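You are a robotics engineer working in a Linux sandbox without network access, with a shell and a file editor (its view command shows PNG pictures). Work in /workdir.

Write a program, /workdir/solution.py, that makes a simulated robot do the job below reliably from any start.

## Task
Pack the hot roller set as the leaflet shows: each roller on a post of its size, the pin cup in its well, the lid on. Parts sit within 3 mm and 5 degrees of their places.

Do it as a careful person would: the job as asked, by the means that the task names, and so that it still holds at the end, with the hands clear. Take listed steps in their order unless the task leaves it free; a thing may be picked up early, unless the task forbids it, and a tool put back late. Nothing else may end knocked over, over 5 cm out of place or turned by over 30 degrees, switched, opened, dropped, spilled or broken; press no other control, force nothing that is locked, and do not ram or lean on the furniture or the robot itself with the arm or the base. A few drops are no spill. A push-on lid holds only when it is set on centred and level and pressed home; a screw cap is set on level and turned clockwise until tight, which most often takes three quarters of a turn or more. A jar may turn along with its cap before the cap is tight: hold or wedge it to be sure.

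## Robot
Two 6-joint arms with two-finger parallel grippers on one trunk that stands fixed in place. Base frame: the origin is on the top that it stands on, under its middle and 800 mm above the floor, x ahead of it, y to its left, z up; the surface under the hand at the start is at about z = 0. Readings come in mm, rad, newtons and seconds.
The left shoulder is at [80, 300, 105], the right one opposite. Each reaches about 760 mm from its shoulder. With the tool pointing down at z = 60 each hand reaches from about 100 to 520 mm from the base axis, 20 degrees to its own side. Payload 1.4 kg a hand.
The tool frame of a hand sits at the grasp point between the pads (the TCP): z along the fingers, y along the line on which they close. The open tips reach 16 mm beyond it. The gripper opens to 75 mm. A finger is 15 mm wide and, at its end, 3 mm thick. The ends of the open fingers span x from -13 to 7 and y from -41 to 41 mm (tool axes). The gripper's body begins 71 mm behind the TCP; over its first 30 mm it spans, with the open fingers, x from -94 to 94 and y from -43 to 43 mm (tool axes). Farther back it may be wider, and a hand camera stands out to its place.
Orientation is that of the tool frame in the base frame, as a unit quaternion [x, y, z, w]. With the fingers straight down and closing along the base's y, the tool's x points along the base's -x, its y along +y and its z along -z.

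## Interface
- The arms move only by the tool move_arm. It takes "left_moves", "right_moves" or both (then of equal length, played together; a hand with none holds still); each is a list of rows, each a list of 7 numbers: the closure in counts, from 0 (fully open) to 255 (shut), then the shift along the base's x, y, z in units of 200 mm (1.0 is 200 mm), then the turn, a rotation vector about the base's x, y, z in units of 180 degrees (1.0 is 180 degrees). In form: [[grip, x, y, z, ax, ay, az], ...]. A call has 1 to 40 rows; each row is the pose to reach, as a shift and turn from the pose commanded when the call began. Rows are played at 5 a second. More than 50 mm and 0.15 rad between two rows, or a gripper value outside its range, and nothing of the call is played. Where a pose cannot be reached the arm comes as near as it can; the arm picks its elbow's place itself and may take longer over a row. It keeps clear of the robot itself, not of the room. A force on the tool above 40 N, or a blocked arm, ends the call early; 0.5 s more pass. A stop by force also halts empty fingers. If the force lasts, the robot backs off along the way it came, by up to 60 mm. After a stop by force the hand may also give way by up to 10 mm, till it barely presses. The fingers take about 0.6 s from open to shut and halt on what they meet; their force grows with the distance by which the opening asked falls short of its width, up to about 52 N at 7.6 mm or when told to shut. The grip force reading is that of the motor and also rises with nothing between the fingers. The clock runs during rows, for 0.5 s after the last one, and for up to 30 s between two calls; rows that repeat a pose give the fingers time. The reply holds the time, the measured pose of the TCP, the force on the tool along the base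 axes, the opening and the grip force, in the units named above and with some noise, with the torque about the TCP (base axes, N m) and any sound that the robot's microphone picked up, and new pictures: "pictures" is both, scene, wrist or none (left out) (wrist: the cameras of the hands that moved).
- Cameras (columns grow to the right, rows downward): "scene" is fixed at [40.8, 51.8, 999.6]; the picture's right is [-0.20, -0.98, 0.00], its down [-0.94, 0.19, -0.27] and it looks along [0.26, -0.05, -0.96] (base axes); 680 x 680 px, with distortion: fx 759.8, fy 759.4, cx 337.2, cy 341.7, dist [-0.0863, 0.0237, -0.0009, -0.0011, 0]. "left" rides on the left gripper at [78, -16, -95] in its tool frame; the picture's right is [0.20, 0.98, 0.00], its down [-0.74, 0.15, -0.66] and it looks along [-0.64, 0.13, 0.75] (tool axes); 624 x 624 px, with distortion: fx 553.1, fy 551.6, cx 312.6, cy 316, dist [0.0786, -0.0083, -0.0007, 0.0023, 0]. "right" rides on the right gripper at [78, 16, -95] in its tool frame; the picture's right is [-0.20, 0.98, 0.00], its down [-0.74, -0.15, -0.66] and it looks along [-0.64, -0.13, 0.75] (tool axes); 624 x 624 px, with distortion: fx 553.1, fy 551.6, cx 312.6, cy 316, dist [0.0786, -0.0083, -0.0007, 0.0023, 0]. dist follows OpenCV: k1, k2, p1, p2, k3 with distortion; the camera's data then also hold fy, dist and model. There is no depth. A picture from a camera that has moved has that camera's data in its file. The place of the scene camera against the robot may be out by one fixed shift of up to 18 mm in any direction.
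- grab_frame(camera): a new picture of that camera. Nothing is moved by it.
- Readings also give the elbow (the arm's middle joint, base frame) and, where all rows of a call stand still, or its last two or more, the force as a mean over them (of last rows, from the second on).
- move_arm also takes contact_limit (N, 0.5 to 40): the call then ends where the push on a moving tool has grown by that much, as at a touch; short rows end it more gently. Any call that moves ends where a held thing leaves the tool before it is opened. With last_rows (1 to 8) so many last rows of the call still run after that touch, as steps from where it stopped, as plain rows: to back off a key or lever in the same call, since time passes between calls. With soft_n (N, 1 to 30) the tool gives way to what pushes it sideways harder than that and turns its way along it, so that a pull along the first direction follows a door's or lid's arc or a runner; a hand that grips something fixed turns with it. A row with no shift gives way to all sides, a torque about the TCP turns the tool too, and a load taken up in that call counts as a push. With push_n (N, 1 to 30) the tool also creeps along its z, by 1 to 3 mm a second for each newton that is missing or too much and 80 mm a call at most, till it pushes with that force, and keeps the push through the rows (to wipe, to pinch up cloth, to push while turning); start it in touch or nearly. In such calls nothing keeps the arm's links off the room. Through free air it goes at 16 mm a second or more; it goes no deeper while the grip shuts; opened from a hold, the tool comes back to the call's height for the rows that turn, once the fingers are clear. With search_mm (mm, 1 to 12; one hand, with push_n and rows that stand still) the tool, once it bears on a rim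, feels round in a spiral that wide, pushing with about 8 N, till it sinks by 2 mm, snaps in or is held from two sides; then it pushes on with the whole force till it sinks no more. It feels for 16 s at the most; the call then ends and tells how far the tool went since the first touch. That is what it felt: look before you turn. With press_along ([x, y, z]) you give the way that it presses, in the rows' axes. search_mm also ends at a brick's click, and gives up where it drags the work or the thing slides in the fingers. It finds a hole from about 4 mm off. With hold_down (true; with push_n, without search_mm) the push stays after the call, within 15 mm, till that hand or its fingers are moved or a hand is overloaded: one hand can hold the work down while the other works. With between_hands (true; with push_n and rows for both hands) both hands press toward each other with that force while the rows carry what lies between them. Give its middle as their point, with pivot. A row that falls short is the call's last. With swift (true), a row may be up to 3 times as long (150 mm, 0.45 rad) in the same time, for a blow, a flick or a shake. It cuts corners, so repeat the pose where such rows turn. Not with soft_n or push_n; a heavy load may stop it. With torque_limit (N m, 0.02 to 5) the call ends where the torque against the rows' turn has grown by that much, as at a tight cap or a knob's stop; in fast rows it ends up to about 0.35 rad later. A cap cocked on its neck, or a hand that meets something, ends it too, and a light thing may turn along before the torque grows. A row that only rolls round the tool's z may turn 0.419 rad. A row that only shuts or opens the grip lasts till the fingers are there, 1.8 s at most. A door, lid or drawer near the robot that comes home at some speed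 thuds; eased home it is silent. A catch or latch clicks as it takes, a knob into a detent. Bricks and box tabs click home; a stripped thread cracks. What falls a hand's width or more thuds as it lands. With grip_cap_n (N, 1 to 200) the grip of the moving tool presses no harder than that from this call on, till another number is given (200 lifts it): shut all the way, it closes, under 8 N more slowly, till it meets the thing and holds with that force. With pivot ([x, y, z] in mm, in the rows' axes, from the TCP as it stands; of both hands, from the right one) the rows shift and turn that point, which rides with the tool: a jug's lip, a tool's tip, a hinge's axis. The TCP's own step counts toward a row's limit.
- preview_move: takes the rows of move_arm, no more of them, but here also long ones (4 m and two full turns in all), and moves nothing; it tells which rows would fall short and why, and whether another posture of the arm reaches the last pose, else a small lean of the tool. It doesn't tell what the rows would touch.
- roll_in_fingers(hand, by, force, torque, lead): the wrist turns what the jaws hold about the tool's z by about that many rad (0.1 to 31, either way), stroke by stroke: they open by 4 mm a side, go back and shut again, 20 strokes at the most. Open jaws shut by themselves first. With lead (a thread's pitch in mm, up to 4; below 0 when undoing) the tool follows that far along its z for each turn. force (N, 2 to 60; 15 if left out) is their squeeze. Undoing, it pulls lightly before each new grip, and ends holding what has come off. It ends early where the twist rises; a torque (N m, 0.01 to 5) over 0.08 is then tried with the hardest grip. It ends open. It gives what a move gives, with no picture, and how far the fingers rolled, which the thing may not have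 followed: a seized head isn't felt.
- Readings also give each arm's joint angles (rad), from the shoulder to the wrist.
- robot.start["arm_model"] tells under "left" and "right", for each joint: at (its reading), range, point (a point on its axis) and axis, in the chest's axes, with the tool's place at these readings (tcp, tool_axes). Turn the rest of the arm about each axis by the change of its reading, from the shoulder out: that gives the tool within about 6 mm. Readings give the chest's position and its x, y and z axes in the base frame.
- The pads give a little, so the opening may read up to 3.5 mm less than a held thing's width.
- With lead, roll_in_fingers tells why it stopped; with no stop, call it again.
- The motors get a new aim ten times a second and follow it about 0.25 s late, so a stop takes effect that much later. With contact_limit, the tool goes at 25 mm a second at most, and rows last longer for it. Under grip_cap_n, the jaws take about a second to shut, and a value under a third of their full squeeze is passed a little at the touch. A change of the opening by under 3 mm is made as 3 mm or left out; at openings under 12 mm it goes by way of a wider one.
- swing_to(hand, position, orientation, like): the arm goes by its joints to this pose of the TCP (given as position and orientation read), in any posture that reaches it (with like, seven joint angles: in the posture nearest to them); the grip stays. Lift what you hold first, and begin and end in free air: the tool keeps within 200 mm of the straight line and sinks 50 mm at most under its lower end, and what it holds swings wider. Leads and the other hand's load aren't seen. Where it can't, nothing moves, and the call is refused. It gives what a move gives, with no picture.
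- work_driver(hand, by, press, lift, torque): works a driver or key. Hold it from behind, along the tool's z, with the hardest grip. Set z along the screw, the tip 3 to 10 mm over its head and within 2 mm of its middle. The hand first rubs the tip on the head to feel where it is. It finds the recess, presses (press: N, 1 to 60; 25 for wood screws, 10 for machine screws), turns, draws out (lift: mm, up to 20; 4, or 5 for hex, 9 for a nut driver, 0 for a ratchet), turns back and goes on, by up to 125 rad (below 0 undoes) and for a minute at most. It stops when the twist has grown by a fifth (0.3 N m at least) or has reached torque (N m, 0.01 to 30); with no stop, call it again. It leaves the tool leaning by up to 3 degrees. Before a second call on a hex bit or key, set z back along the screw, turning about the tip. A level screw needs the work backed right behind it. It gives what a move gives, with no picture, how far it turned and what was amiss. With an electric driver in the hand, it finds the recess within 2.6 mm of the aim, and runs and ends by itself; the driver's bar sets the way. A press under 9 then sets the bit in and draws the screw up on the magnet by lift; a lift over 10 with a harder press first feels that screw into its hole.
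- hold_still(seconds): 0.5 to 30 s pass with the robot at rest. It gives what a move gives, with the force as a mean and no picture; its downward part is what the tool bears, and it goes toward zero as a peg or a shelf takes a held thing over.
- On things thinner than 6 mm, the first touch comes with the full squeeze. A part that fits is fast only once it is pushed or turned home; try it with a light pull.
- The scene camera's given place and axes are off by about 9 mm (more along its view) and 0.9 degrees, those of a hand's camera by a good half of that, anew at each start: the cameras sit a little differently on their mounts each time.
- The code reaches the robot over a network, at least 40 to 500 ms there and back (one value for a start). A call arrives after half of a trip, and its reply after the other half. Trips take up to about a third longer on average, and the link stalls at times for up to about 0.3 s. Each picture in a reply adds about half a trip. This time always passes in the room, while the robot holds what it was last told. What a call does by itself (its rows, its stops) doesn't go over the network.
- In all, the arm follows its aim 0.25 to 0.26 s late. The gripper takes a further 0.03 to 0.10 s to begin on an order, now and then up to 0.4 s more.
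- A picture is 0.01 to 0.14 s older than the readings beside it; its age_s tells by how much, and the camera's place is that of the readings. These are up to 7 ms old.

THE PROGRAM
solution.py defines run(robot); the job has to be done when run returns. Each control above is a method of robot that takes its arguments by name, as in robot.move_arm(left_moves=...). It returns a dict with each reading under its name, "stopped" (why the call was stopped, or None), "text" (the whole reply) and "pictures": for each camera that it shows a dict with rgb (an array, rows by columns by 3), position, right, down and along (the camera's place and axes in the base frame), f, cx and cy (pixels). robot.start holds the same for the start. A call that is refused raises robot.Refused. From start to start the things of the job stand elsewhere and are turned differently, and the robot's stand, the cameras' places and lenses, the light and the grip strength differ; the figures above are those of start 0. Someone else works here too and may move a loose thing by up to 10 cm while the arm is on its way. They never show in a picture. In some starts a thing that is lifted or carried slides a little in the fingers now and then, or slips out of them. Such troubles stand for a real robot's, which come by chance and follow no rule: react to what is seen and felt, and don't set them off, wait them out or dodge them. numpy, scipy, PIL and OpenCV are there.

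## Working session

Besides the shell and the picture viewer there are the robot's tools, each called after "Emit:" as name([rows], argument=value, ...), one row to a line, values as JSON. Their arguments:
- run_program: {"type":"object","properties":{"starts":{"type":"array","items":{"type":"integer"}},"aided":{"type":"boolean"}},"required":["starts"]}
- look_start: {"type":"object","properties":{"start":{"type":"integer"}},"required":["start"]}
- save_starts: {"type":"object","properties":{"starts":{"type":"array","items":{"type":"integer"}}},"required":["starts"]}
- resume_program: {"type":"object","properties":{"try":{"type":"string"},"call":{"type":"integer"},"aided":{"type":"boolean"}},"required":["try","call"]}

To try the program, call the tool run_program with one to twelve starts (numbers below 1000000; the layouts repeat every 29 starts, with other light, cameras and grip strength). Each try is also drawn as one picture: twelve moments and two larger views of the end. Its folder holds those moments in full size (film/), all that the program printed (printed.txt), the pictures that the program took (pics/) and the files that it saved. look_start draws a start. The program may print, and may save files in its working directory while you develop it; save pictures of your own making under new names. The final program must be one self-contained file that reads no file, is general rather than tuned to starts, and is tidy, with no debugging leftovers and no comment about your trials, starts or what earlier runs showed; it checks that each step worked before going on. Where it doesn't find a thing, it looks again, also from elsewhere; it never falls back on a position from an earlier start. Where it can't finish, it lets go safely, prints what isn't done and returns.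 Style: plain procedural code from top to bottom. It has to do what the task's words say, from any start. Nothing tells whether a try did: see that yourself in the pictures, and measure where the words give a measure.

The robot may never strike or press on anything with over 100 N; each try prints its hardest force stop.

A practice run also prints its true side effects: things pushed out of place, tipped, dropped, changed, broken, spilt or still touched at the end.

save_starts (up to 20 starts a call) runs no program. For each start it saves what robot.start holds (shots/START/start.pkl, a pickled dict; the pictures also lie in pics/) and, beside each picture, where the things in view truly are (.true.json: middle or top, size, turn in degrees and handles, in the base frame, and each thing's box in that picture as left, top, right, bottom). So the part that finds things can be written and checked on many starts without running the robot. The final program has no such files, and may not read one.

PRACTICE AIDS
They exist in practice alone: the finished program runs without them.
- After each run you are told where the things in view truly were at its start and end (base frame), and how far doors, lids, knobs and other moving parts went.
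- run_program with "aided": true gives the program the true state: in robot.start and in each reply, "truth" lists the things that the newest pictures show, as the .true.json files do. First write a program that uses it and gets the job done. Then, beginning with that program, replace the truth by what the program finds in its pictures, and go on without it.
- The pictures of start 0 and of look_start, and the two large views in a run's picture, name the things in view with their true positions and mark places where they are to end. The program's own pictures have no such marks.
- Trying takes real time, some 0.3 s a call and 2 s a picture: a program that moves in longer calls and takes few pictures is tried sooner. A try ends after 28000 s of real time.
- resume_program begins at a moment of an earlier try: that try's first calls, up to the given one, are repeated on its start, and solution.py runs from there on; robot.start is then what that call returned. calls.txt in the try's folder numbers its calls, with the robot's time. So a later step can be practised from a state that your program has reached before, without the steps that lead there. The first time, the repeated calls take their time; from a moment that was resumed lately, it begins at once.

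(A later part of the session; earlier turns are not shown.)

Emit:
run_program(starts=[38,36,26], aided=true)

```text
start 38: the program ran to its end; ended at 126 s after 66 calls; force stops 0; side effects: none; picture: runs/004_start38/film.png
truly, at the start (base frame, mm): roller case middle [303.0, -50.0, 52.0], turned -90.0 degrees; large hair roller middle [223.0, 140.0, 36.0], turned -90.0 degrees; large hair roller middle [303.0, 280.0, 36.0], turned -90.0 degrees; large hair roller middle [383.0, 210.0, 36.0], turned -90.0 degrees; medium hair roller middle [223.0, 210.0, 36.0], turned -90.0 degrees; medium hair roller middle [303.0, 140.0, 36.0], turned -90.0 degrees; medium hair roller middle [383.0, 280.0, 36.0], turned -90.0 degrees; small hair roller middle [223.0, 280.0, 36.0], turned -90.0 degrees; small hair roller middle [383.0, 140.0, 36.0], turned -90.0 degrees; small hair roller middle [303.0, 210.0, 36.0], turned -90.0 degrees; pin cup middle [181.0, 20.0, 25.0], turned -180.0 degrees; clear roller lid middle [303.0, -315.0, 58.0], turned -180.0 degrees; grey work mat middle [303.0, -50.0, 3.0], turned -90.0 degrees; roller leaflet middle [577.0, -50.0, 133.0], turned -91.0 degrees
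truly, at the end (base frame, mm): roller case middle [303.0, -50.0, 52.0], turned -90.0 degrees; large hair roller middle [223.0, 140.0, 36.0], turned -90.0 degrees; large hair roller middle [303.0, 280.0, 36.0], turned -90.0 degrees; large hair roller middle [383.0, 210.0, 36.0], turned -90.0 degrees; medium hair roller middle [223.0, 210.0, 36.0], turned -90.0 degrees; medium hair roller middle [303.0, 140.0, 36.0], turned -90.0 degrees; medium hair roller middle [383.0, 280.0, 36.0], turned -90.0 degrees; small hair roller middle [223.0, 280.0, 36.0], turned -90.0 degrees; small hair roller middle [383.0, 140.0, 36.0], turned -90.0 degrees; small hair roller middle [303.0, 210.0, 36.0], turned -90.0 degrees; pin cup middle [181.0, 20.0, 25.0], turned -180.0 degrees; clear roller lid middle [303.0, -315.0, 58.0], turned -180.0 degrees; polish lid middle [230.0, -690.0, 15.0], turned -90.0 degrees; polish tin middle [230.0, -690.0, 8.0], turned -90.0 degrees; shoe brush middle [325.0, -750.0, 20.0], turned -85.0 degrees; blue shorts middle [271.0, 775.0, -71.0], its own corners (two of the hem, then the upper outer ends) [[262.0, 723.0, -103.0], [379.0, 728.0, -103.0], [393.0, 836.0, -101.0], [244.0, 863.0, -101.0]], the middle of its top edge [349.0, 791.0, -103.0], 18% lying open
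 2.6, -3.1] w 74.9 t 76.2 stop None
view left d [-102.1   55.8   19.9] -> [161.3  55.  188.7] F [2.0, -2.4, 1.8] w 74.9 t 78.3 stop None
view left d [ 23.9 125.2   1.1] -> [182.7 176.2 190.4] F [0.3, -1.7, 1.7] w 74.9 t 80.2 stop None
view left d [ 43.4 -50.7 -29.9] -> [226.5 128.1 163. ] F [-0.5, -1.3, 1.8] w 74.9 t 81.6 stop None
view left d [-13.1 -66.3  12.3] -> [213.1  61.8 172.6] F [-1.3, 2.4, -1.6] w 74.9 t 83.3 stop None
view left d [-38.4 -41.7   5.5] -> [176.9  17.9 175.3] F [2.1, -3.0, 1.9] w 74.9 t 84.6 stop None
view left d [ 21.2  41.7 -26.7] -> [195.6  58.9 151.7] F [0.9, -2.6, 1.3] w 74.9 t 85.8 stop None
view left d [ 71.6 185.1  14.5] -> [265.  247.5 163.1] F [-2.0, 0.1, -1.3] w 74.9 t 88.1 stop None
view left d [-4.3  5.7 10.6] -> [261.8 252.5 173.3] F [-1.5, 0.0, -1.6] w 74.9 t 89.4 stop None
view left d [-81.6 -55.8   4.4] -> [184.7 196.4 182.1] F [1.7, -1.0, 1.6] w 74.9 t 91.8 stop None
view left d [ 82.9  57.2 -38.1] -> [260.8 256.  140.9] F [-3.2, 0.4, -3.2] w 74.9 t 94.3 stop None
view left d [ -70.6 -134.3   32.3] -> [190.5 121.7 171.7] F [0.3, 2.1, -2.6] w 74.9 t 96.4 stop None
view left d [ 57.2 -31.6   6.2] -> [251.   87.3 179.7] F [-1.8, 2.3, -3.1] w 74.9 t 98.1 stop None
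view left d [-77.1  53.6 -15.4] -> [180.3 142.3 167. ] F [1.4, -1.0, 1.7] w 74.9 t 99.8 stop None
view left d [140.6  73.  -31.3] -> [312.3 217.4 134.2] F [-2.4, 0.0, -1.8] w 74.9 t 101.9 stop None
view left d [-118.2 -216.4   14.4] -> [198.1   2.2 148.6] F [-0.5, 2.8, -1.0] w 74.9 t 104.5 stop None
view left d [ 68.1 207.4  45.3] -> [265.6 204.2 190.2] F [-0.4, -1.3, -1.5] w 74.9 t 107.0 stop None
view left d [-109.3 -164.7  -13.2] -> [157.1  42.4 180.8] F [0.0, 2.2, -2.6] w 74.9 t 109.3 stop None
view left d [ 59.3 163.5   8.2] -> [217.1 203.3 191.8] F [1.5, -1.9, 2.7] w 74.9 t 111.3 stop None
view left d [ -29.2 -140.   -35.1] -> [185.5  69.5 151.5] F [0.8, 2.5, -1.5] w 74.9 t 113.2 stop None
up left d [ 0.   0.  28.5] -> [184.2  67.9 176.4] F [-1.3, -0.1, -0.5] w 74.9 t 115.1 stop None
park left d [ 15.8 412.1  13.6] -> [199.7 471.6 193.4] F [-0.6, -1.9, -2.2] w 74.9 t 119.3 stop None
fingers left d [0. 0. 0.] -> [200.2 472.6 193.5] F [-0.3, -1.7, -1.6] w 49.9 t 121.0 stop None
fingers left d [0. 0. 0.] -> [200.4 473.5 194. ] F [-0.4, -1.2, -1.5] w 25.0 t 122.6 stop None
fingers left d [0. 0. 0.] -> [200.3 473.6 194. ] F [-1.0, -0.4, -1.2] w 0.0 t 124.3 stop None
fingers left d [0. 0. 0.] -> [199.9 474.3 194.1] F [-0.3, 0.6, 0.0] w 74.9 t 126.2 stop None

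start 36: the program ran to its end; ended at 150 s after 66 calls; force stops 0; side effects: none; picture: runs/004_start36/film.png
truly, at the start (base frame, mm): roller case middle [303.0, -150.0, 52.0], turned -90.0 degrees; large hair roller middle [223.0, 40.0, 36.0], turned -90.0 degrees; large hair roller middle [303.0, 180.0, 36.0], turned -90.0 degrees; large hair roller middle [383.0, 110.0, 36.0], turned -90.0 degrees; medium hair roller middle [223.0, 110.0, 36.0], turned -90.0 degrees; medium hair roller middle [303.0, 40.0, 36.0], turned -90.0 degrees; medium hair roller middle [383.0, 180.0, 36.0], turned -90.0 degrees; small hair roller middle [223.0, 180.0, 36.0], turned -90.0 degrees; small hair roller middle [383.0, 40.0, 36.0], turned -90.0 degrees; small hair roller middle [303.0, 110.0, 36.0], turned -90.0 degrees; pin cup middle [181.0, -80.0, 25.0], turned -180.0 degrees; clear roller lid middle [303.0, -415.0, 58.0], turned -180.0 degrees; grey work mat middle [303.0, -150.0, 3.0], turned -90.0 degrees; roller leaflet middle [571.0, -147.0, 133.0], turned -91.0 degrees
truly, at the end (base frame, mm): roller case middle [303.0, -150.0, 52.0], turned -90.0 degrees; large hair roller middle [223.0, 40.0, 36.0], turned -90.0 degrees; large hair roller middle [303.0, 180.0, 36.0], turned -90.0 degrees; large hair roller middle [383.0, 110.0, 36.0], turned -90.0 degrees; medium hair roller middle [223.0, 110.0, 36.0], turned -90.0 degrees; medium hair roller middle [303.0, 40.0, 36.0], turned -90.0 degrees; medium hair roller middle [383.0, 180.0, 36.0], turned -90.0 degrees; small hair roller middle [223.0, 180.0, 36.0], turned -90.0 degrees; small hair roller middle [383.0, 40.0, 36.0], turned -90.0 degrees; small hair roller middle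 [303.0, 110.0, 36.0], turned -90.0 degrees; pin cup middle [181.0, -80.0, 25.0], turned -180.0 degrees; clear roller lid middle [303.0, -415.0, 58.0], turned -180.0 degrees; blue shorts middle [271.0, 675.0, -71.0], its own corners (two of the hem, then the upper outer ends) [[262.0, 623.0, -103.0], [379.0, 628.0, -103.0], [393.0, 736.0, -101.0], [244.0, 763.0, -101.0]], the middle of its top edge [349.0, 691.0, -103.0], 18% lying open; polish lid middle [230.0, -790.0, 15.0], turned -90.0 degrees; polish tin middle [230.0, -790.0, 8.0], turned -90.0 degrees; grey work mat middle [303.0, -150.0, 3.0], turned -90.0 degrees
.1, 1.2] w 75.0 t 93.4 stop None
view left d [-20.1 -37.1  21.2] -> [219.9 122.6 168.6] F [-2.2, 3.1, -2.6] w 75.0 t 95.5 stop None
view left d [81.3 11.7  9.6] -> [301.1 128.7 180.1] F [-2.9, 0.8, -1.9] w 75.0 t 97.2 stop None
view left d [-114.6 -123.2  -19.1] -> [182.8  11.7 164.5] F [0.2, 2.5, -0.7] w 75.0 t 99.5 stop None
view left d [-19.  167.4 -19. ] -> [165.2 177.3 143. ] F [-1.3, -2.0, -0.6] w 75.0 t 101.8 stop None
view left d [-13.1 -62.1  21.8] -> [151.7 115.5 161.7] F [0.2, 1.2, -1.3] w 75.0 t 103.5 stop None
view left d [130.5  21.4  -5. ] -> [281.  134.3 158.9] F [-2.0, 1.2, -1.1] w 75.0 t 106.2 stop None
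view left d [-104.6 -178.3  -20.9] -> [177.9 -38.5 139.1] F [-1.6, 2.7, -1.5] w 75.0 t 109.0 stop None
view left d [ 2.1 31.   8.8] -> [181.3 -13.8 144.5] F [1.5, -3.2, 0.6] w 75.0 t 111.5 stop None
view left d [55.2 87.  -7.2] -> [236.   72.1 139.5] F [1.0, -2.0, 1.6] w 75.0 t 113.4 stop None
view left d [ -12.6 -109.2    2. ] -> [224.6 -33.  143.2] F [-1.8, 6.4, -2.6] w 75.0 t 115.3 stop None
view left d [-59.7 -59.5   6.5] -> [161.8 -93.3 149.6] F [-0.9, 2.6, -1.5] w 75.0 t 117.6 stop None
view left d [186.   63.3 -14.3] -> [349.9 -31.3 136.9] F [-3.6, 3.9, -0.9] w 75.0 t 120.1 stop None
view left d [-158.3  135.    45.6] -> [195.2 100.7 179.9] F [1.6, -0.5, 1.1] w 75.0 t 122.8 stop None
view left d [ 79.8 -81.9 -28.6] -> [270.2  23.3 153.5] F [-2.9, 3.5, -2.1] w 75.0 t 125.0 stop None
view left d [-98.3 123.3  18.8] -> [175.2 143.3 169.3] F [0.4, -0.9, 0.5] w 75.0 t 127.9 stop None
view left d [ 52.8 -68.4  25.8] -> [224.7  81.2 194.1] F [-0.5, 1.7, -1.5] w 75.0 t 129.8 stop None
view left d [ 87.7 171.6 -46.3] -> [311.9 249.6 147.6] F [-2.5, -1.0, -1.9] w 75.0 t 132.2 stop None
view left d [-139.1 -108.2   50.1] -> [178.  138.4 198.3] F [0.6, 0.2, 0.2] w 75.0 t 134.8 stop None
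view left d [ 54.2  90.9 -42. ] -> [228.6 230.8 158.7] F [1.1, 0.4, 2.6] w 75.0 t 136.8 stop None
up left d [ 0.   0.  21.3] -> [226.4 233.  175.6] F [-1.1, 2.7, -3.1] w 75.0 t 138.9 stop None
park left d [-26.4 247.   14.4] -> [204.9 477.8 191.1] F [-0.7, -1.9, -2.1] w 75.0 t 142.0 stop None
fingers left d [0. 0. 0.] -> [204.1 479.  190.8] F [-0.4, -1.3, -2.5] w 50.0 t 144.0 stop None
fingers left d [0. 0. 0.] -> [204.2 478.9 190.9] F [0.0, -0.2, -1.3] w 25.1 t 145.8 stop None
fingers left d [0. 0. 0.] -> [204.4 478.7 191. ] F [0.1, -1.3, -0.3] w 0.0 t 147.7 stop None
fingers left d [0. 0. 0.] -> [204.3 479.  191. ] F [0.0, -0.2, -1.8] w 75.0 t 149.8 stop None

start 26: the program ran to its end; ended at 126 s after 66 calls; force stops 0; side effects: none; picture: runs/004_start26/film.png
truly, at the start (base frame, mm): roller case middle [303.0, 0.0, 52.0], turned -90.0 degrees; large hair roller middle [223.0, 190.0, 36.0], turned -90.0 degrees; large hair roller middle [303.0, 330.0, 36.0], turned -90.0 degrees; large hair roller middle [383.0, 260.0, 36.0], turned -90.0 degrees; medium hair roller middle [223.0, 260.0, 36.0], turned -90.0 degrees; medium hair roller middle [303.0, 190.0, 36.0], turned -90.0 degrees; medium hair roller middle [383.0, 330.0, 36.0], turned -90.0 degrees; small hair roller middle [223.0, 330.0, 36.0], turned -90.0 degrees; small hair roller middle [383.0, 190.0, 36.0], turned -90.0 degrees; small hair roller middle [303.0, 260.0, 36.0], turned -90.0 degrees; pin cup middle [105.0, 113.0, 20.0], turned -9.0 degrees; clear roller lid middle [303.0, -265.0, 58.0], turned -180.0 degrees; grey work mat middle [303.0, 0.0, 3.0], turned -90.0 degrees; roller leaflet middle [570.0, 5.0, 133.0], turned -90.0 degrees
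truly, at the end (base frame, mm): roller case middle [303.0, 0.0, 52.0], turned -90.0 degrees; large hair roller middle [223.0, 190.0, 36.0], turned -90.0 degrees; large hair roller middle [303.0, 330.0, 36.0], turned -90.0 degrees; large hair roller middle [383.0, 260.0, 36.0], turned -90.0 degrees; medium hair roller middle [223.0, 260.0, 36.0], turned -90.0 degrees; medium hair roller middle [303.0, 190.0, 36.0], turned -90.0 degrees; medium hair roller middle [383.0, 330.0, 36.0], turned -90.0 degrees; small hair roller middle [223.0, 330.0, 36.0], turned -90.0 degrees; small hair roller middle [383.0, 190.0, 36.0], turned -90.0 degrees; small hair roller middle [303.0, 260.0, 36.0], turned -90.0 degrees; pin cup middle [105.0, 113.0, 20.0], turned -9.0 degrees; clear roller lid middle [303.0, -265.0, 58.0], turned -180.0 degrees; polish lid middle [230.0, -640.0, 15.0], turned -90.0 degrees; polish tin middle [230.0, -640.0, 8.0], turned -90.0 degrees; shoe brush middle [325.0, -700.0, 20.0], turned -85.0 degrees; laced boot middle [531.0, -647.0, 118.0], turned 0.0 degrees
F [-0.1, -0.5, 0.7] w 75.1 t 75.0 stop None
view left d [ -72.9 -121.5   26.2] -> [213.7  97.3 162.1] F [0.4, 2.4, -1.2] w 75.1 t 77.8 stop None
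view left d [-32.6 159.5  12.1] -> [181.8 254.2 178.8] F [0.0, -0.8, 1.6] w 75.1 t 79.8 stop None
view left d [  72.7 -223.5  -16.9] -> [252.2  33.7 159.4] F [-1.6, 3.3, -3.1] w 75.1 t 82.2 stop None
view left d [ 10.8 240.2  -6.3] -> [263.5 269.6 152.6] F [1.7, -1.7, 0.6] w 75.1 t 85.0 stop None
view left d [ -21.8 -192.   -11.5] -> [239.5  81.7 137.8] F [-1.4, 2.8, -2.2] w 75.1 t 87.2 stop None
view left d [-52.9 149.3  15.4] -> [191.9 226.8 157.2] F [1.0, -1.4, 1.2] w 75.1 t 89.2 stop None
view left d [-41.5 -42.3  -5.8] -> [144.4 187.8 153.5] F [1.1, 0.6, 1.7] w 75.1 t 90.6 stop None
view left d [ 15.4 -68.3  17.6] -> [160.  120.7 163.9] F [0.3, 2.1, -2.1] w 75.1 t 92.2 stop None
view left d [ 76.   37.8 -17.4] -> [236.5 159.9 148.5] F [-2.0, 0.7, -2.1] w 75.1 t 93.6 stop None
view left d [-37.7 -27.8  33.4] -> [201.8 128.  180.3] F [0.4, 1.8, -2.1] w 75.1 t 94.8 stop None
view left d [ -3.   97.  -24.2] -> [199.  222.6 163.1] F [0.8, -1.6, 1.5] w 75.1 t 96.8 stop None
view left d [-27.2 -83.4 -16.8] -> [169.5 146.9 141.8] F [-0.9, 2.3, -1.5] w 75.1 t 98.6 stop None
view left d [124.2  65.6  10.9] -> [290.9 209.4 151.8] F [-1.8, 0.5, -1.8] w 75.1 t 100.4 stop None
view left d [-107.7   62.   -16.4] -> [190.  266.8 140.3] F [1.2, -0.7, 2.0] w 75.1 t 103.2 stop None
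view left d [ 105.1 -168.2    0.2] -> [291.5 106.2 135.7] F [-2.9, 3.8, -3.5] w 75.1 t 105.8 stop None
view left d [-76.6  -7.3   8.7] -> [217.7  96.5 144.9] F [3.7, -2.2, 2.2] w 75.1 t 107.4 stop None
view left d [35.7 -2.  -0.6] -> [248.2  92.1 145.7] F [-1.4, -1.2, 0.3] w 75.1 t 109.7 stop None
view left d [ 1.9 -4.9  4.6] -> [255.3  88.8 149. ] F [3.1, -2.1, 1.8] w 75.1 t 111.9 stop None
view left d [  2.3 -33.8   8.1] -> [256.1  55.3 158.4] F [-0.4, 1.4, -1.0] w 75.1 t 113.3 stop None
up left d [ 0.   0.  21.6] -> [258.6  54.  179.5] F [2.5, -1.6, 2.1] w 75.1 t 114.7 stop None
park left d [-58.6 426.   10.5] -> [194.  478.5 186.8] F [-0.7, -2.0, -2.1] w 75.1 t 118.4 stop None
fingers left d [0. 0. 0.] -> [194.2 478.7 186.9] F [-1.2, 0.5, -1.5] w 50.0 t 120.0 stop None
fingers left d [0. 0. 0.] -> [194.2 478.8 187. ] F [0.4, -1.1, -1.0] w 25.1 t 121.6 stop None
fingers left d [0. 0. 0.] -> [194.2 478.9 187.1] F [0.6, -0.7, -1.3] w 0.0 t 123.6 stop None
fingers left d [0. 0. 0.] -> [194.5 480.  187.5] F [-2.0, -0.6, -3.1] w 75.1 t 125.6 stop None
```

```bash
cd /workdir/dev; cat > vz.py <<'EOF'
import numpy as np, cv2, pickle, json
from scipy.spatial.transform import Rotation as Rot
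from scipy.optimize import least_squares
def rot(v): return Rot.from_rotvec(v).as_matrix()
def cam_of(pic):
    R=np.array([pic['right'],pic['down'],pic['along']],float).T
    u,_,vt=np.linalg.svd(R)
    return dict(R=u@vt,p=np.array(pic['position'],float),f=np.array([pic['f'],pic.get('fy',pic['f'])]),c=np.array([pic['cx'],pic['cy']]),k=np.array(pic['dist'],float))
def project(c,P):
    X=(np.asarray(P,float)-c['p'])@c['R']
    z=np.maximum(X[...,2],1.); x=X[...,0]/z; y=X[...,1]/z
    r2=np.minimum(x*x+y*y,1.5); k=c['k']; g=1+k[0]*r2+k[1]*r2*r2
    xd=x*g+2*k[2]*x*y+k[3]*(r2+2*x*x); yd=y*g+k[2]*(r2+2*y*y)+2*k[3]*x*y
    return np.stack([xd*c['f'][0]+c['c'][0],yd*c['f'][1]+c['c'][1]],-1)
def rays(c,uv):
    K=np.array([[c['f'][0],0,c['c'][0]],[0,c['f'][1],c['c'][1]],[0,0,1]])
    n=cv2.undistortPoints(np.asarray(uv,float).reshape(-1,1,2),K,c['k']).reshape(-1,2)
    return np.c_[n,np.ones(len(n))]@c['R'].T
def on_plane(c,uv,z):
    d=rays(c,uv); return c['p']+d*((z-c['p'][2])/d[:,2])[:,None]
def moved(c,d):
    return dict(c,p=c['p']+d[:3],R=rot(d[3:6])@c['R'])
def top_view(c,rgb,z,x0,x1,y0,y1,res):
    X,Y=np.meshgrid(np.arange(x1,x0,-res),np.arange(y1,y0,-res),indexing='ij')
    uv=project(c,np.stack([X,Y,np.full_like(X,z,dtype=float)],-1)).astype(np.float32)
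    return cv2.remap(rgb,uv[...,0],uv[...,1],cv2.INTER_CUBIC)
EOF
cat > g1.py <<'EOF'
from vz import *
# calibrate scene cameras on the roller discs (truth), average rectified case views
acc={99:[],49:[],5:[]}
for i in range(40):
    s=pickle.load(open(f'../shots/{i}/start.pkl','rb')); pic=s['pictures']['scene']; c=cam_of(pic)
    t=json.load(open(f'../shots/{i}/pics/000_scene.true.json'))['things']
    case=[x for x in t if x['name']=='roller case'][0]['centre']
    d=[]
    for x in t:
        if 'hair roller' in x['name'] and x['tilt']==0:
            b=x['box']; 
    # fingertip positions
    for h in('left','right'):
        pass
from PIL import Image
W=Image.new('RGB',(624*2,624))
for k,h in enumerate(('left','right')):
    a=np.mean([ (cv2.cvtColor(pickle.load(open(f'../shots/{i}/start.pkl','rb'))['pictures'][h]['rgb'],cv2.COLOR_RGB2GRAY)<62)*255. for i in range(40)],0)
    W.paste(Image.fromarray(a.astype(np.uint8)),(624*k,0))
W.save('/tmp/a.png')
for i in (0,1,5):
    s=pickle.load(open(f'../shots/{i}/start.pkl','rb'))
    for h in('left','right'):
        c=cam_of(s['pictures'][h]); R=Rot.from_quat(s[h+'_orientation']).as_matrix()
        print(h,(R.T@(c['p']-s[h+'_position'])).round(1),(R.T@c['R']).round(3).T.tolist(),c['f'],c['c'],c['k'])
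EOF
python3 g1.py
```

```text
Traceback (most recent call last):
  File "/workdir/dev/g1.py", line 11, in <module>
    b=x['box'];
      ~^^^^^^^
KeyError: 'box'
```

View /tmp/a.png

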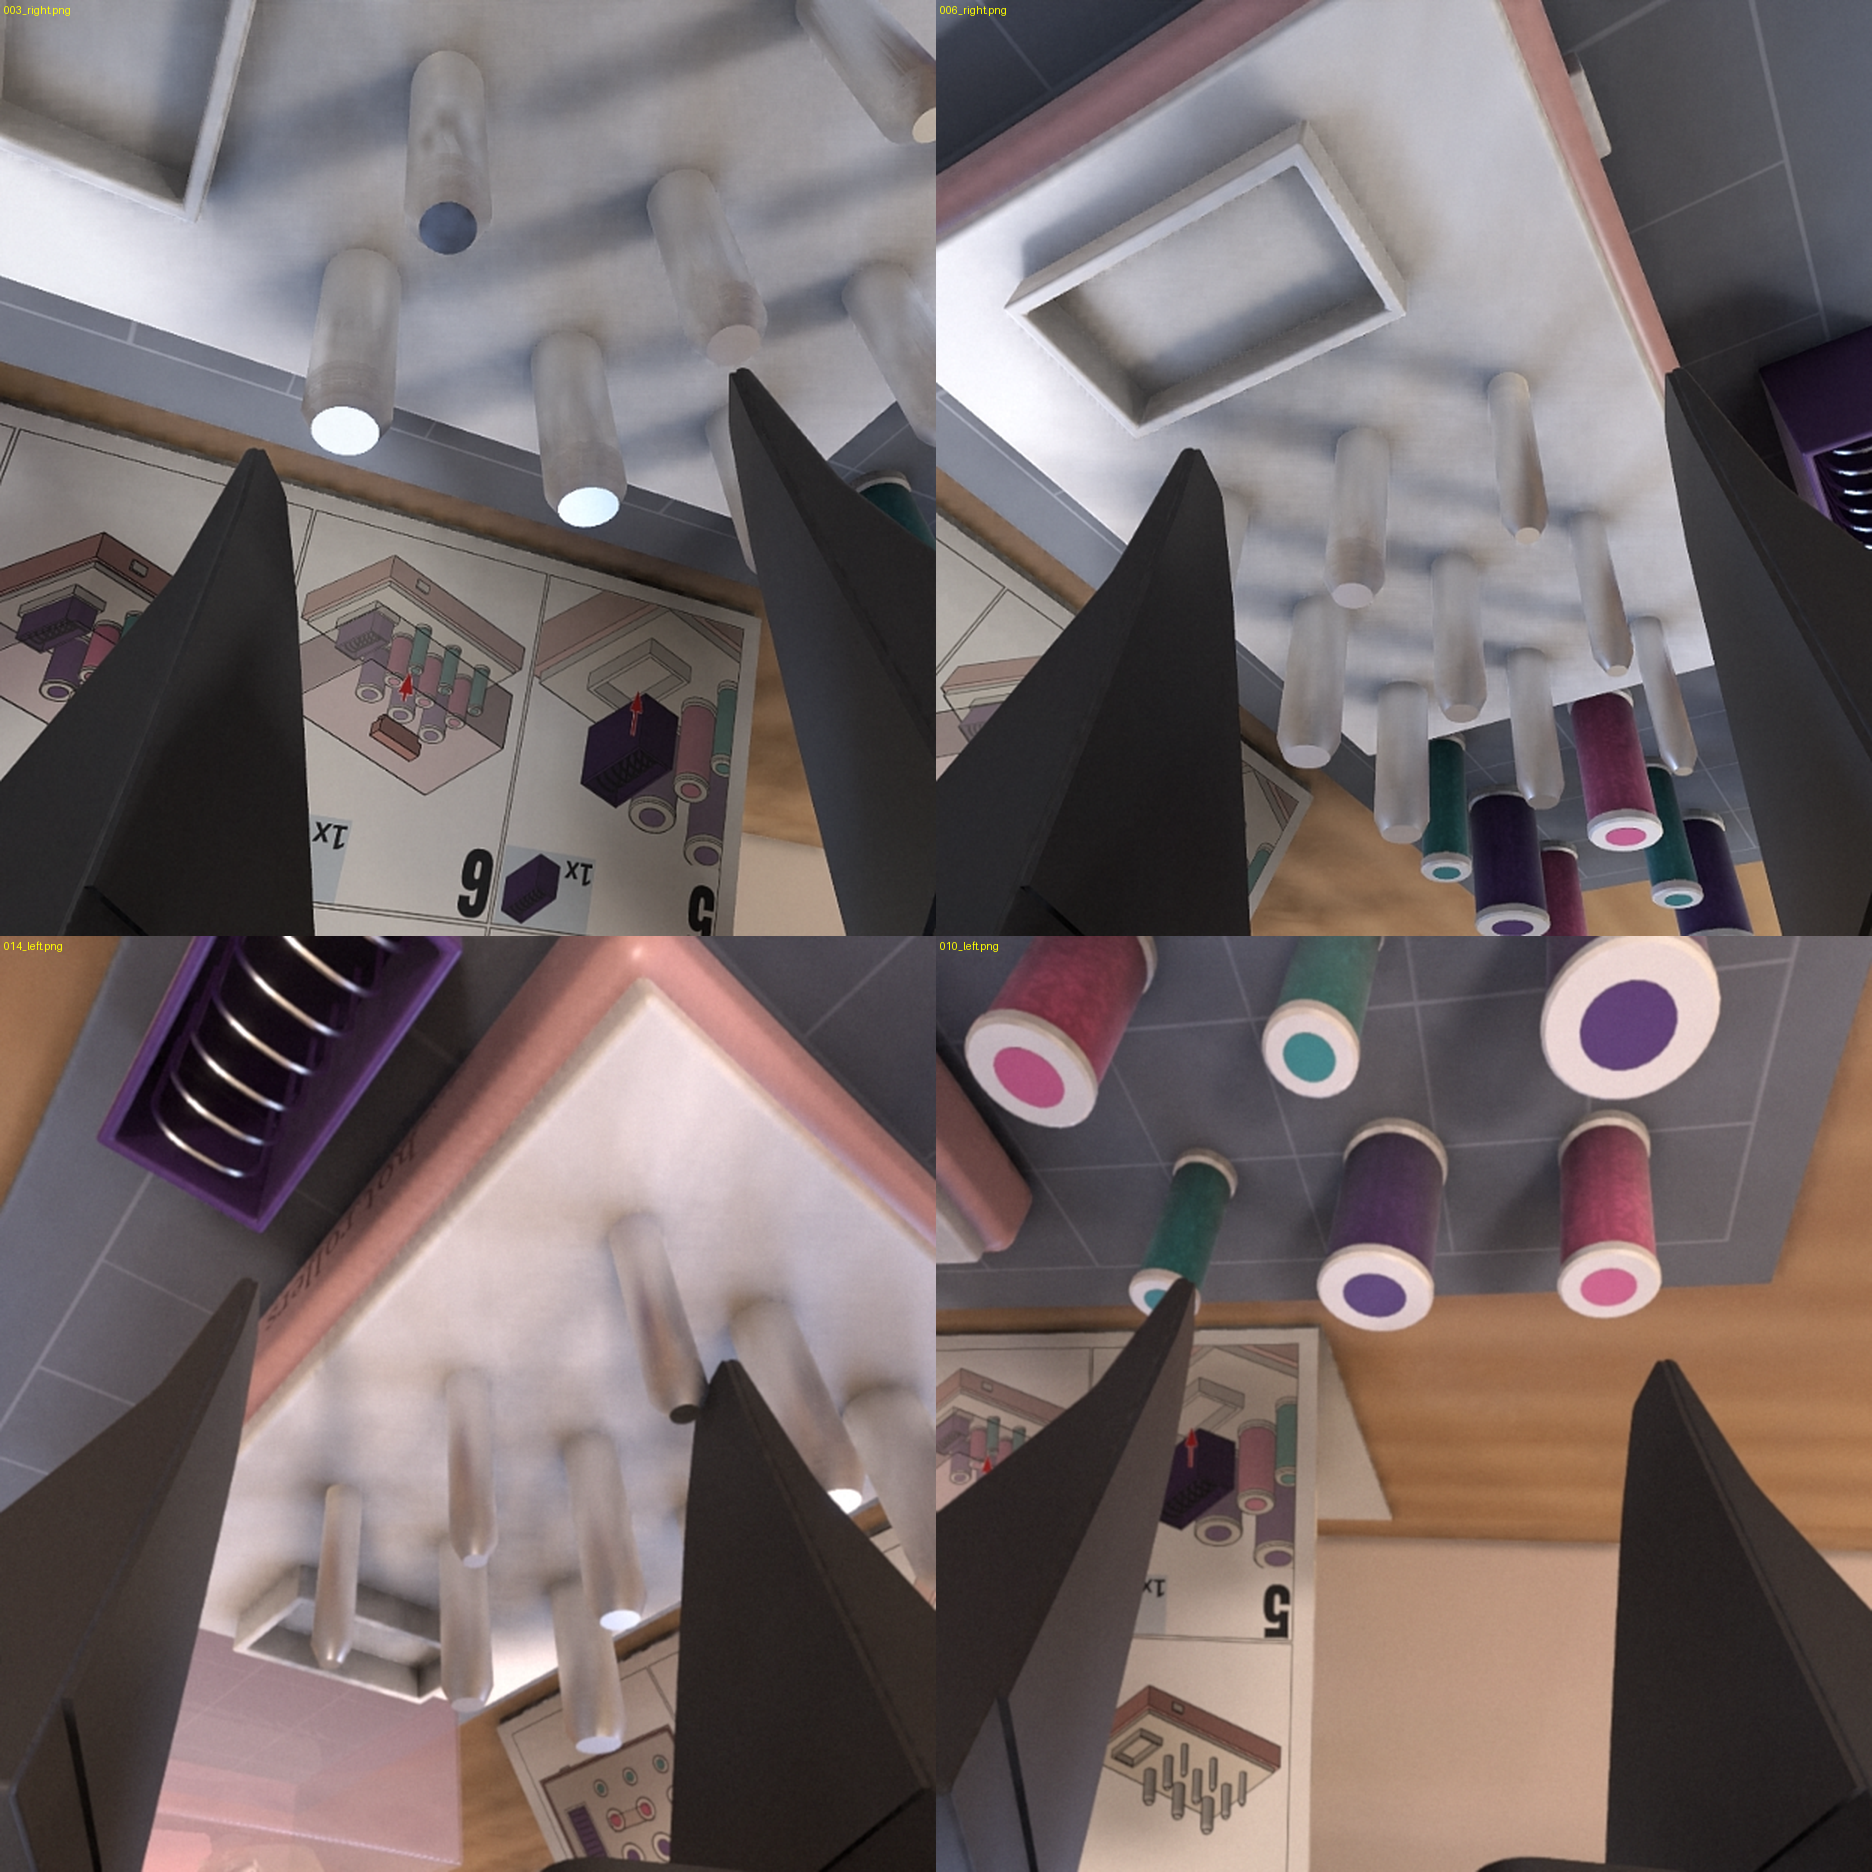

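```bash
cd /workdir/dev; sed -i '2,15d' g1.py; python3 g1.py
cat > g2.py <<'EOF'
from vz import *
from PIL import Image, ImageDraw
# rectified scene views at z=99 and z=5, nominal camera
s=pickle.load(open(f'../shots/2/start.pkl','rb')); pic=s['pictures']['scene']; c=cam_of(pic)
# calibrate on discs: find disc centres near predicted
t=json.load(open(f'../shots/2/pics/000_scene.true.json'))['things']
P=np.array([[x['centre'][0],x['centre'][1],67] for x in t if 'hair roller' in x['name']])
rgb=pic['rgb']; g=rgb.min(2)
n,lab,st,cen=cv2.connectedComponentsWithStats((g>190).astype(np.uint8))
uv=project(c,P); m=[]
for u in uv:
    k=np.argmin(np.linalg.norm(cen-u,axis=1)+1000*(st[:,4]<60)); m.append(cen[k])
m=np.array(m); print((m-uv).round(1))
r=least_squares(lambda d:np.r_[(project(moved(c,d),P)-m).ravel()/0.3,d[:3]/9,d[3:]/0.012],np.zeros(6)); print(r.x,r.fun[:18].round(1))
c=moved(c,r.x)
W=Image.new('RGB',(1200,1500))
for k,z in enumerate((99,48)):
    v=top_view(c,rgb,z,303-90,303+97.5,-150-150,-150+150,0.25)
    im=Image.fromarray(v); d=ImageDraw.Draw(im)
    for y in range(-140,150,20): d.line([(600-y*4,0),(600-y*4,12)],fill='yellow'); d.text((600-y*4+2,12),str(y),fill='yellow')
    for x in range(-80,100,20): d.line([(0,390-x*4),(12,390-x*4)],fill='yellow'); d.text((14,390-x*4),str(x),fill='yellow')
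    W.paste(im,(0,750*k))
W.save('/tmp/b.png')
EOF
python3 g2.py
```

```text
[[ 3.2 -0.2]
 [50.5 -2.2]
 [ 0.1 49.5]
 [ 2.1 -0.5]
 [ 3.5 -1.1]
 [47.  48.9]
 [51.5 -0.9]
 [ 3.6 -2.1]
 [ 2.4 -1.6]]
[-2.33536674e+02 -4.98599995e+02  1.62421939e+02  4.06674152e-01
 -7.83009299e-02 -6.88942530e-02] [ -3.7 -40.7 -46.2  63.8  51.2 -78.8  61.1 -18.7 -11.7  15.5 -44.7 -53.6
 -39.    3.1 -18.5  69.1  51.7  40.1]Traceback (most recent call last):
  File "/workdir/dev/g1.py", line 2, in <module>
    W=Image.new('RGB',(624*2,624))
      ^^^^^
NameError: name 'Image' is not defined
```

```bash
cd /workdir/dev; sed -i '1a from PIL import Image' g1.py; python3 g1.py; sed -i 's/g>190/g>150/' g2.py; python3 g2.py
```

```text
left [ 77.7 -16.  -95.1] [[0.205, 0.979, -0.001], [-0.738, 0.153, -0.657], [-0.643, 0.135, 0.754]] [553.1 551.6] [312.6 316. ] [ 0.0786 -0.0083 -0.0007  0.0023  0.    ]
right [ 77.4  16.5 -94.5] [[-0.202, 0.979, 0.0], [-0.738, -0.152, -0.657], [-0.644, -0.133, 0.753]] [553.1 551.6] [312.6 316. ] [ 0.0786 -0.0083 -0.0007  0.0023  0.    ]
left [ 77.7 -16.3 -95.3] [[0.204, 0.979, 0.0], [-0.737, 0.153, -0.658], [-0.644, 0.134, 0.753]] [553.1 551.6] [312.6 316. ] [ 0.0786 -0.0083 -0.0007  0.0023  0.    ]
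right [ 78.1  15.6 -94.5] [[-0.203, 0.979, -0.002], [-0.737, -0.154, -0.658], [-0.644, -0.132, 0.753]] [553.1 551.6] [312.6 316. ] [ 0.0786 -0.0083 -0.0007  0.0023  0.    ]
left [ 78.4 -15.9 -95.1] [[0.203, 0.979, 0.002], [-0.739, 0.154, -0.656], [-0.643, 0.132, 0.755]] [553.1 551.6] [312.6 316. ] [ 0.0786 -0.0083 -0.0007  0.0023  0.    ]
right [ 77.6  16.5 -94.8] [[-0.202, 0.979, 0.002], [-0.739, -0.151, -0.657], [-0.643, -0.134, 0.754]] [553.1 551.6] [312.6 316. ] [ 0.0786 -0.0083 -0.0007  0.0023  0.    ]
[[ 3.5  0.1]
 [ 1.9 -1.7]
 [ 3.3 -2.5]
 [ 2.5 -0.4]
 [ 3.6 -1. ]
 [ 2.5 -2.7]
 [ 1.6 -0.7]
 [ 4.1 -2. ]
 [ 2.4 -1.4]]
[ 8.57184095e+00  3.92499045e+00 -1.59914534e+01  6.03610236e-04
  3.77489626e-03  7.97147089e-03] [-0.5 -0.4  0.2 -0.2 -0.4  0.5 -0.1  0.2  0.2 -0.2 -0.3  0.1 -0.2 -0.2
 -0.2  0.1  1.2  0.1]
```

View /tmp/a.png

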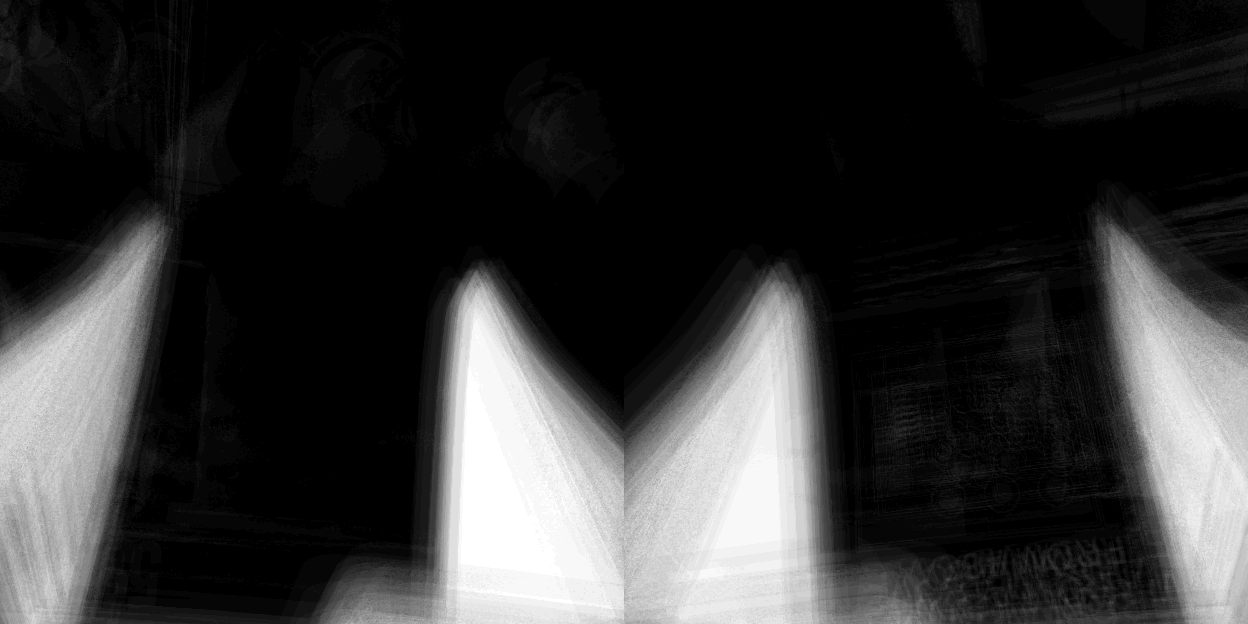

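View /tmp/b.png

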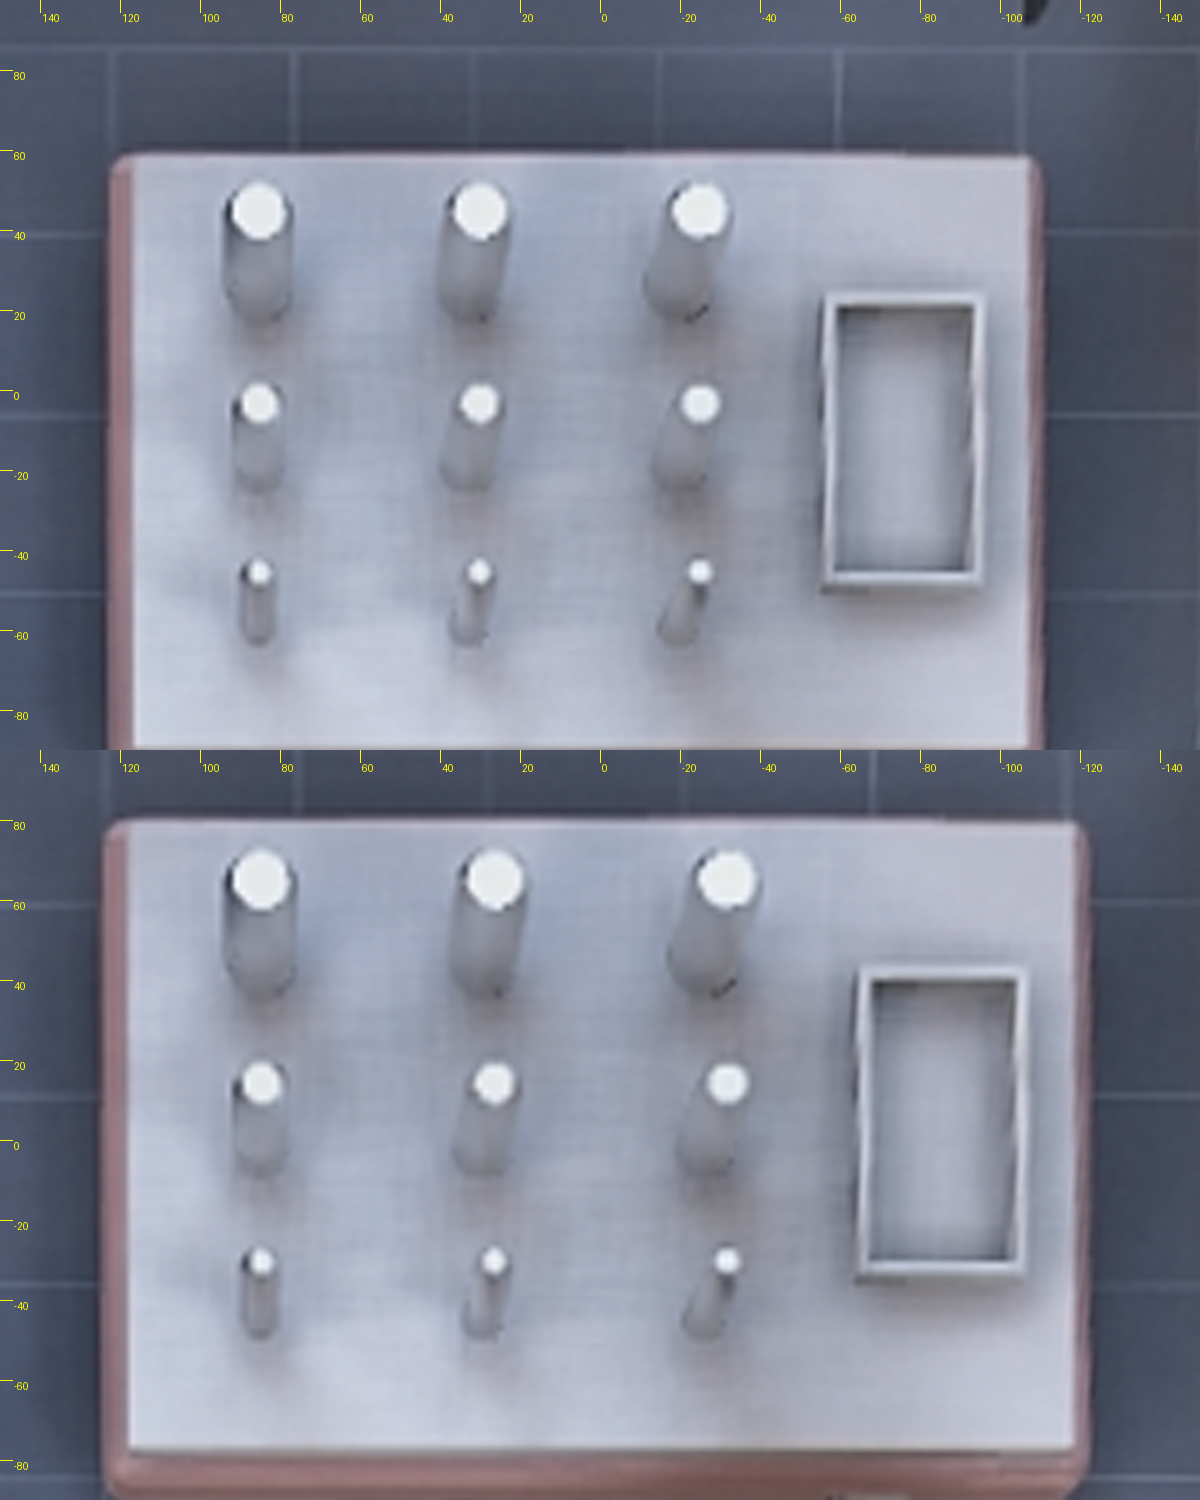

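```bash
cd /workdir/dev; cat > g3.py <<'EOF'
from vz import *
from PIL import Image, ImageDraw
L=pickle.load(open('../runs/004_start26/log.pkl','rb'))
F=[d for d in L if d['tag']=='fingers']
W=Image.new('RGB',(624*4,624))
for k,d in enumerate([F[7],F[4],F[5],F[6]]):
    rgb=d['pictures']['left']['rgb']
    im=Image.fromarray((255*(rgb/255.)**0.55).astype(np.uint8)); dr=ImageDraw.Draw(im)
    for v in range(0,624,50):
        dr.line([(v,0),(v,6)],fill='red'); dr.text((v,6),str(v),fill='red'); dr.line([(0,v),(6,v)],fill='red'); dr.text((8,v),str(v),fill='red')
    W.paste(im,(624*k,0))
W2=Image.new('RGB',(1248,1248)); W2.paste(W.crop((0,0,1248,624)),(0,0)); W2.paste(W.crop((1248,0,2496,624)),(0,624)); W2.save('/tmp/a.png')
EOF
python3 g3.py && echo ok
```

```text
ok
```

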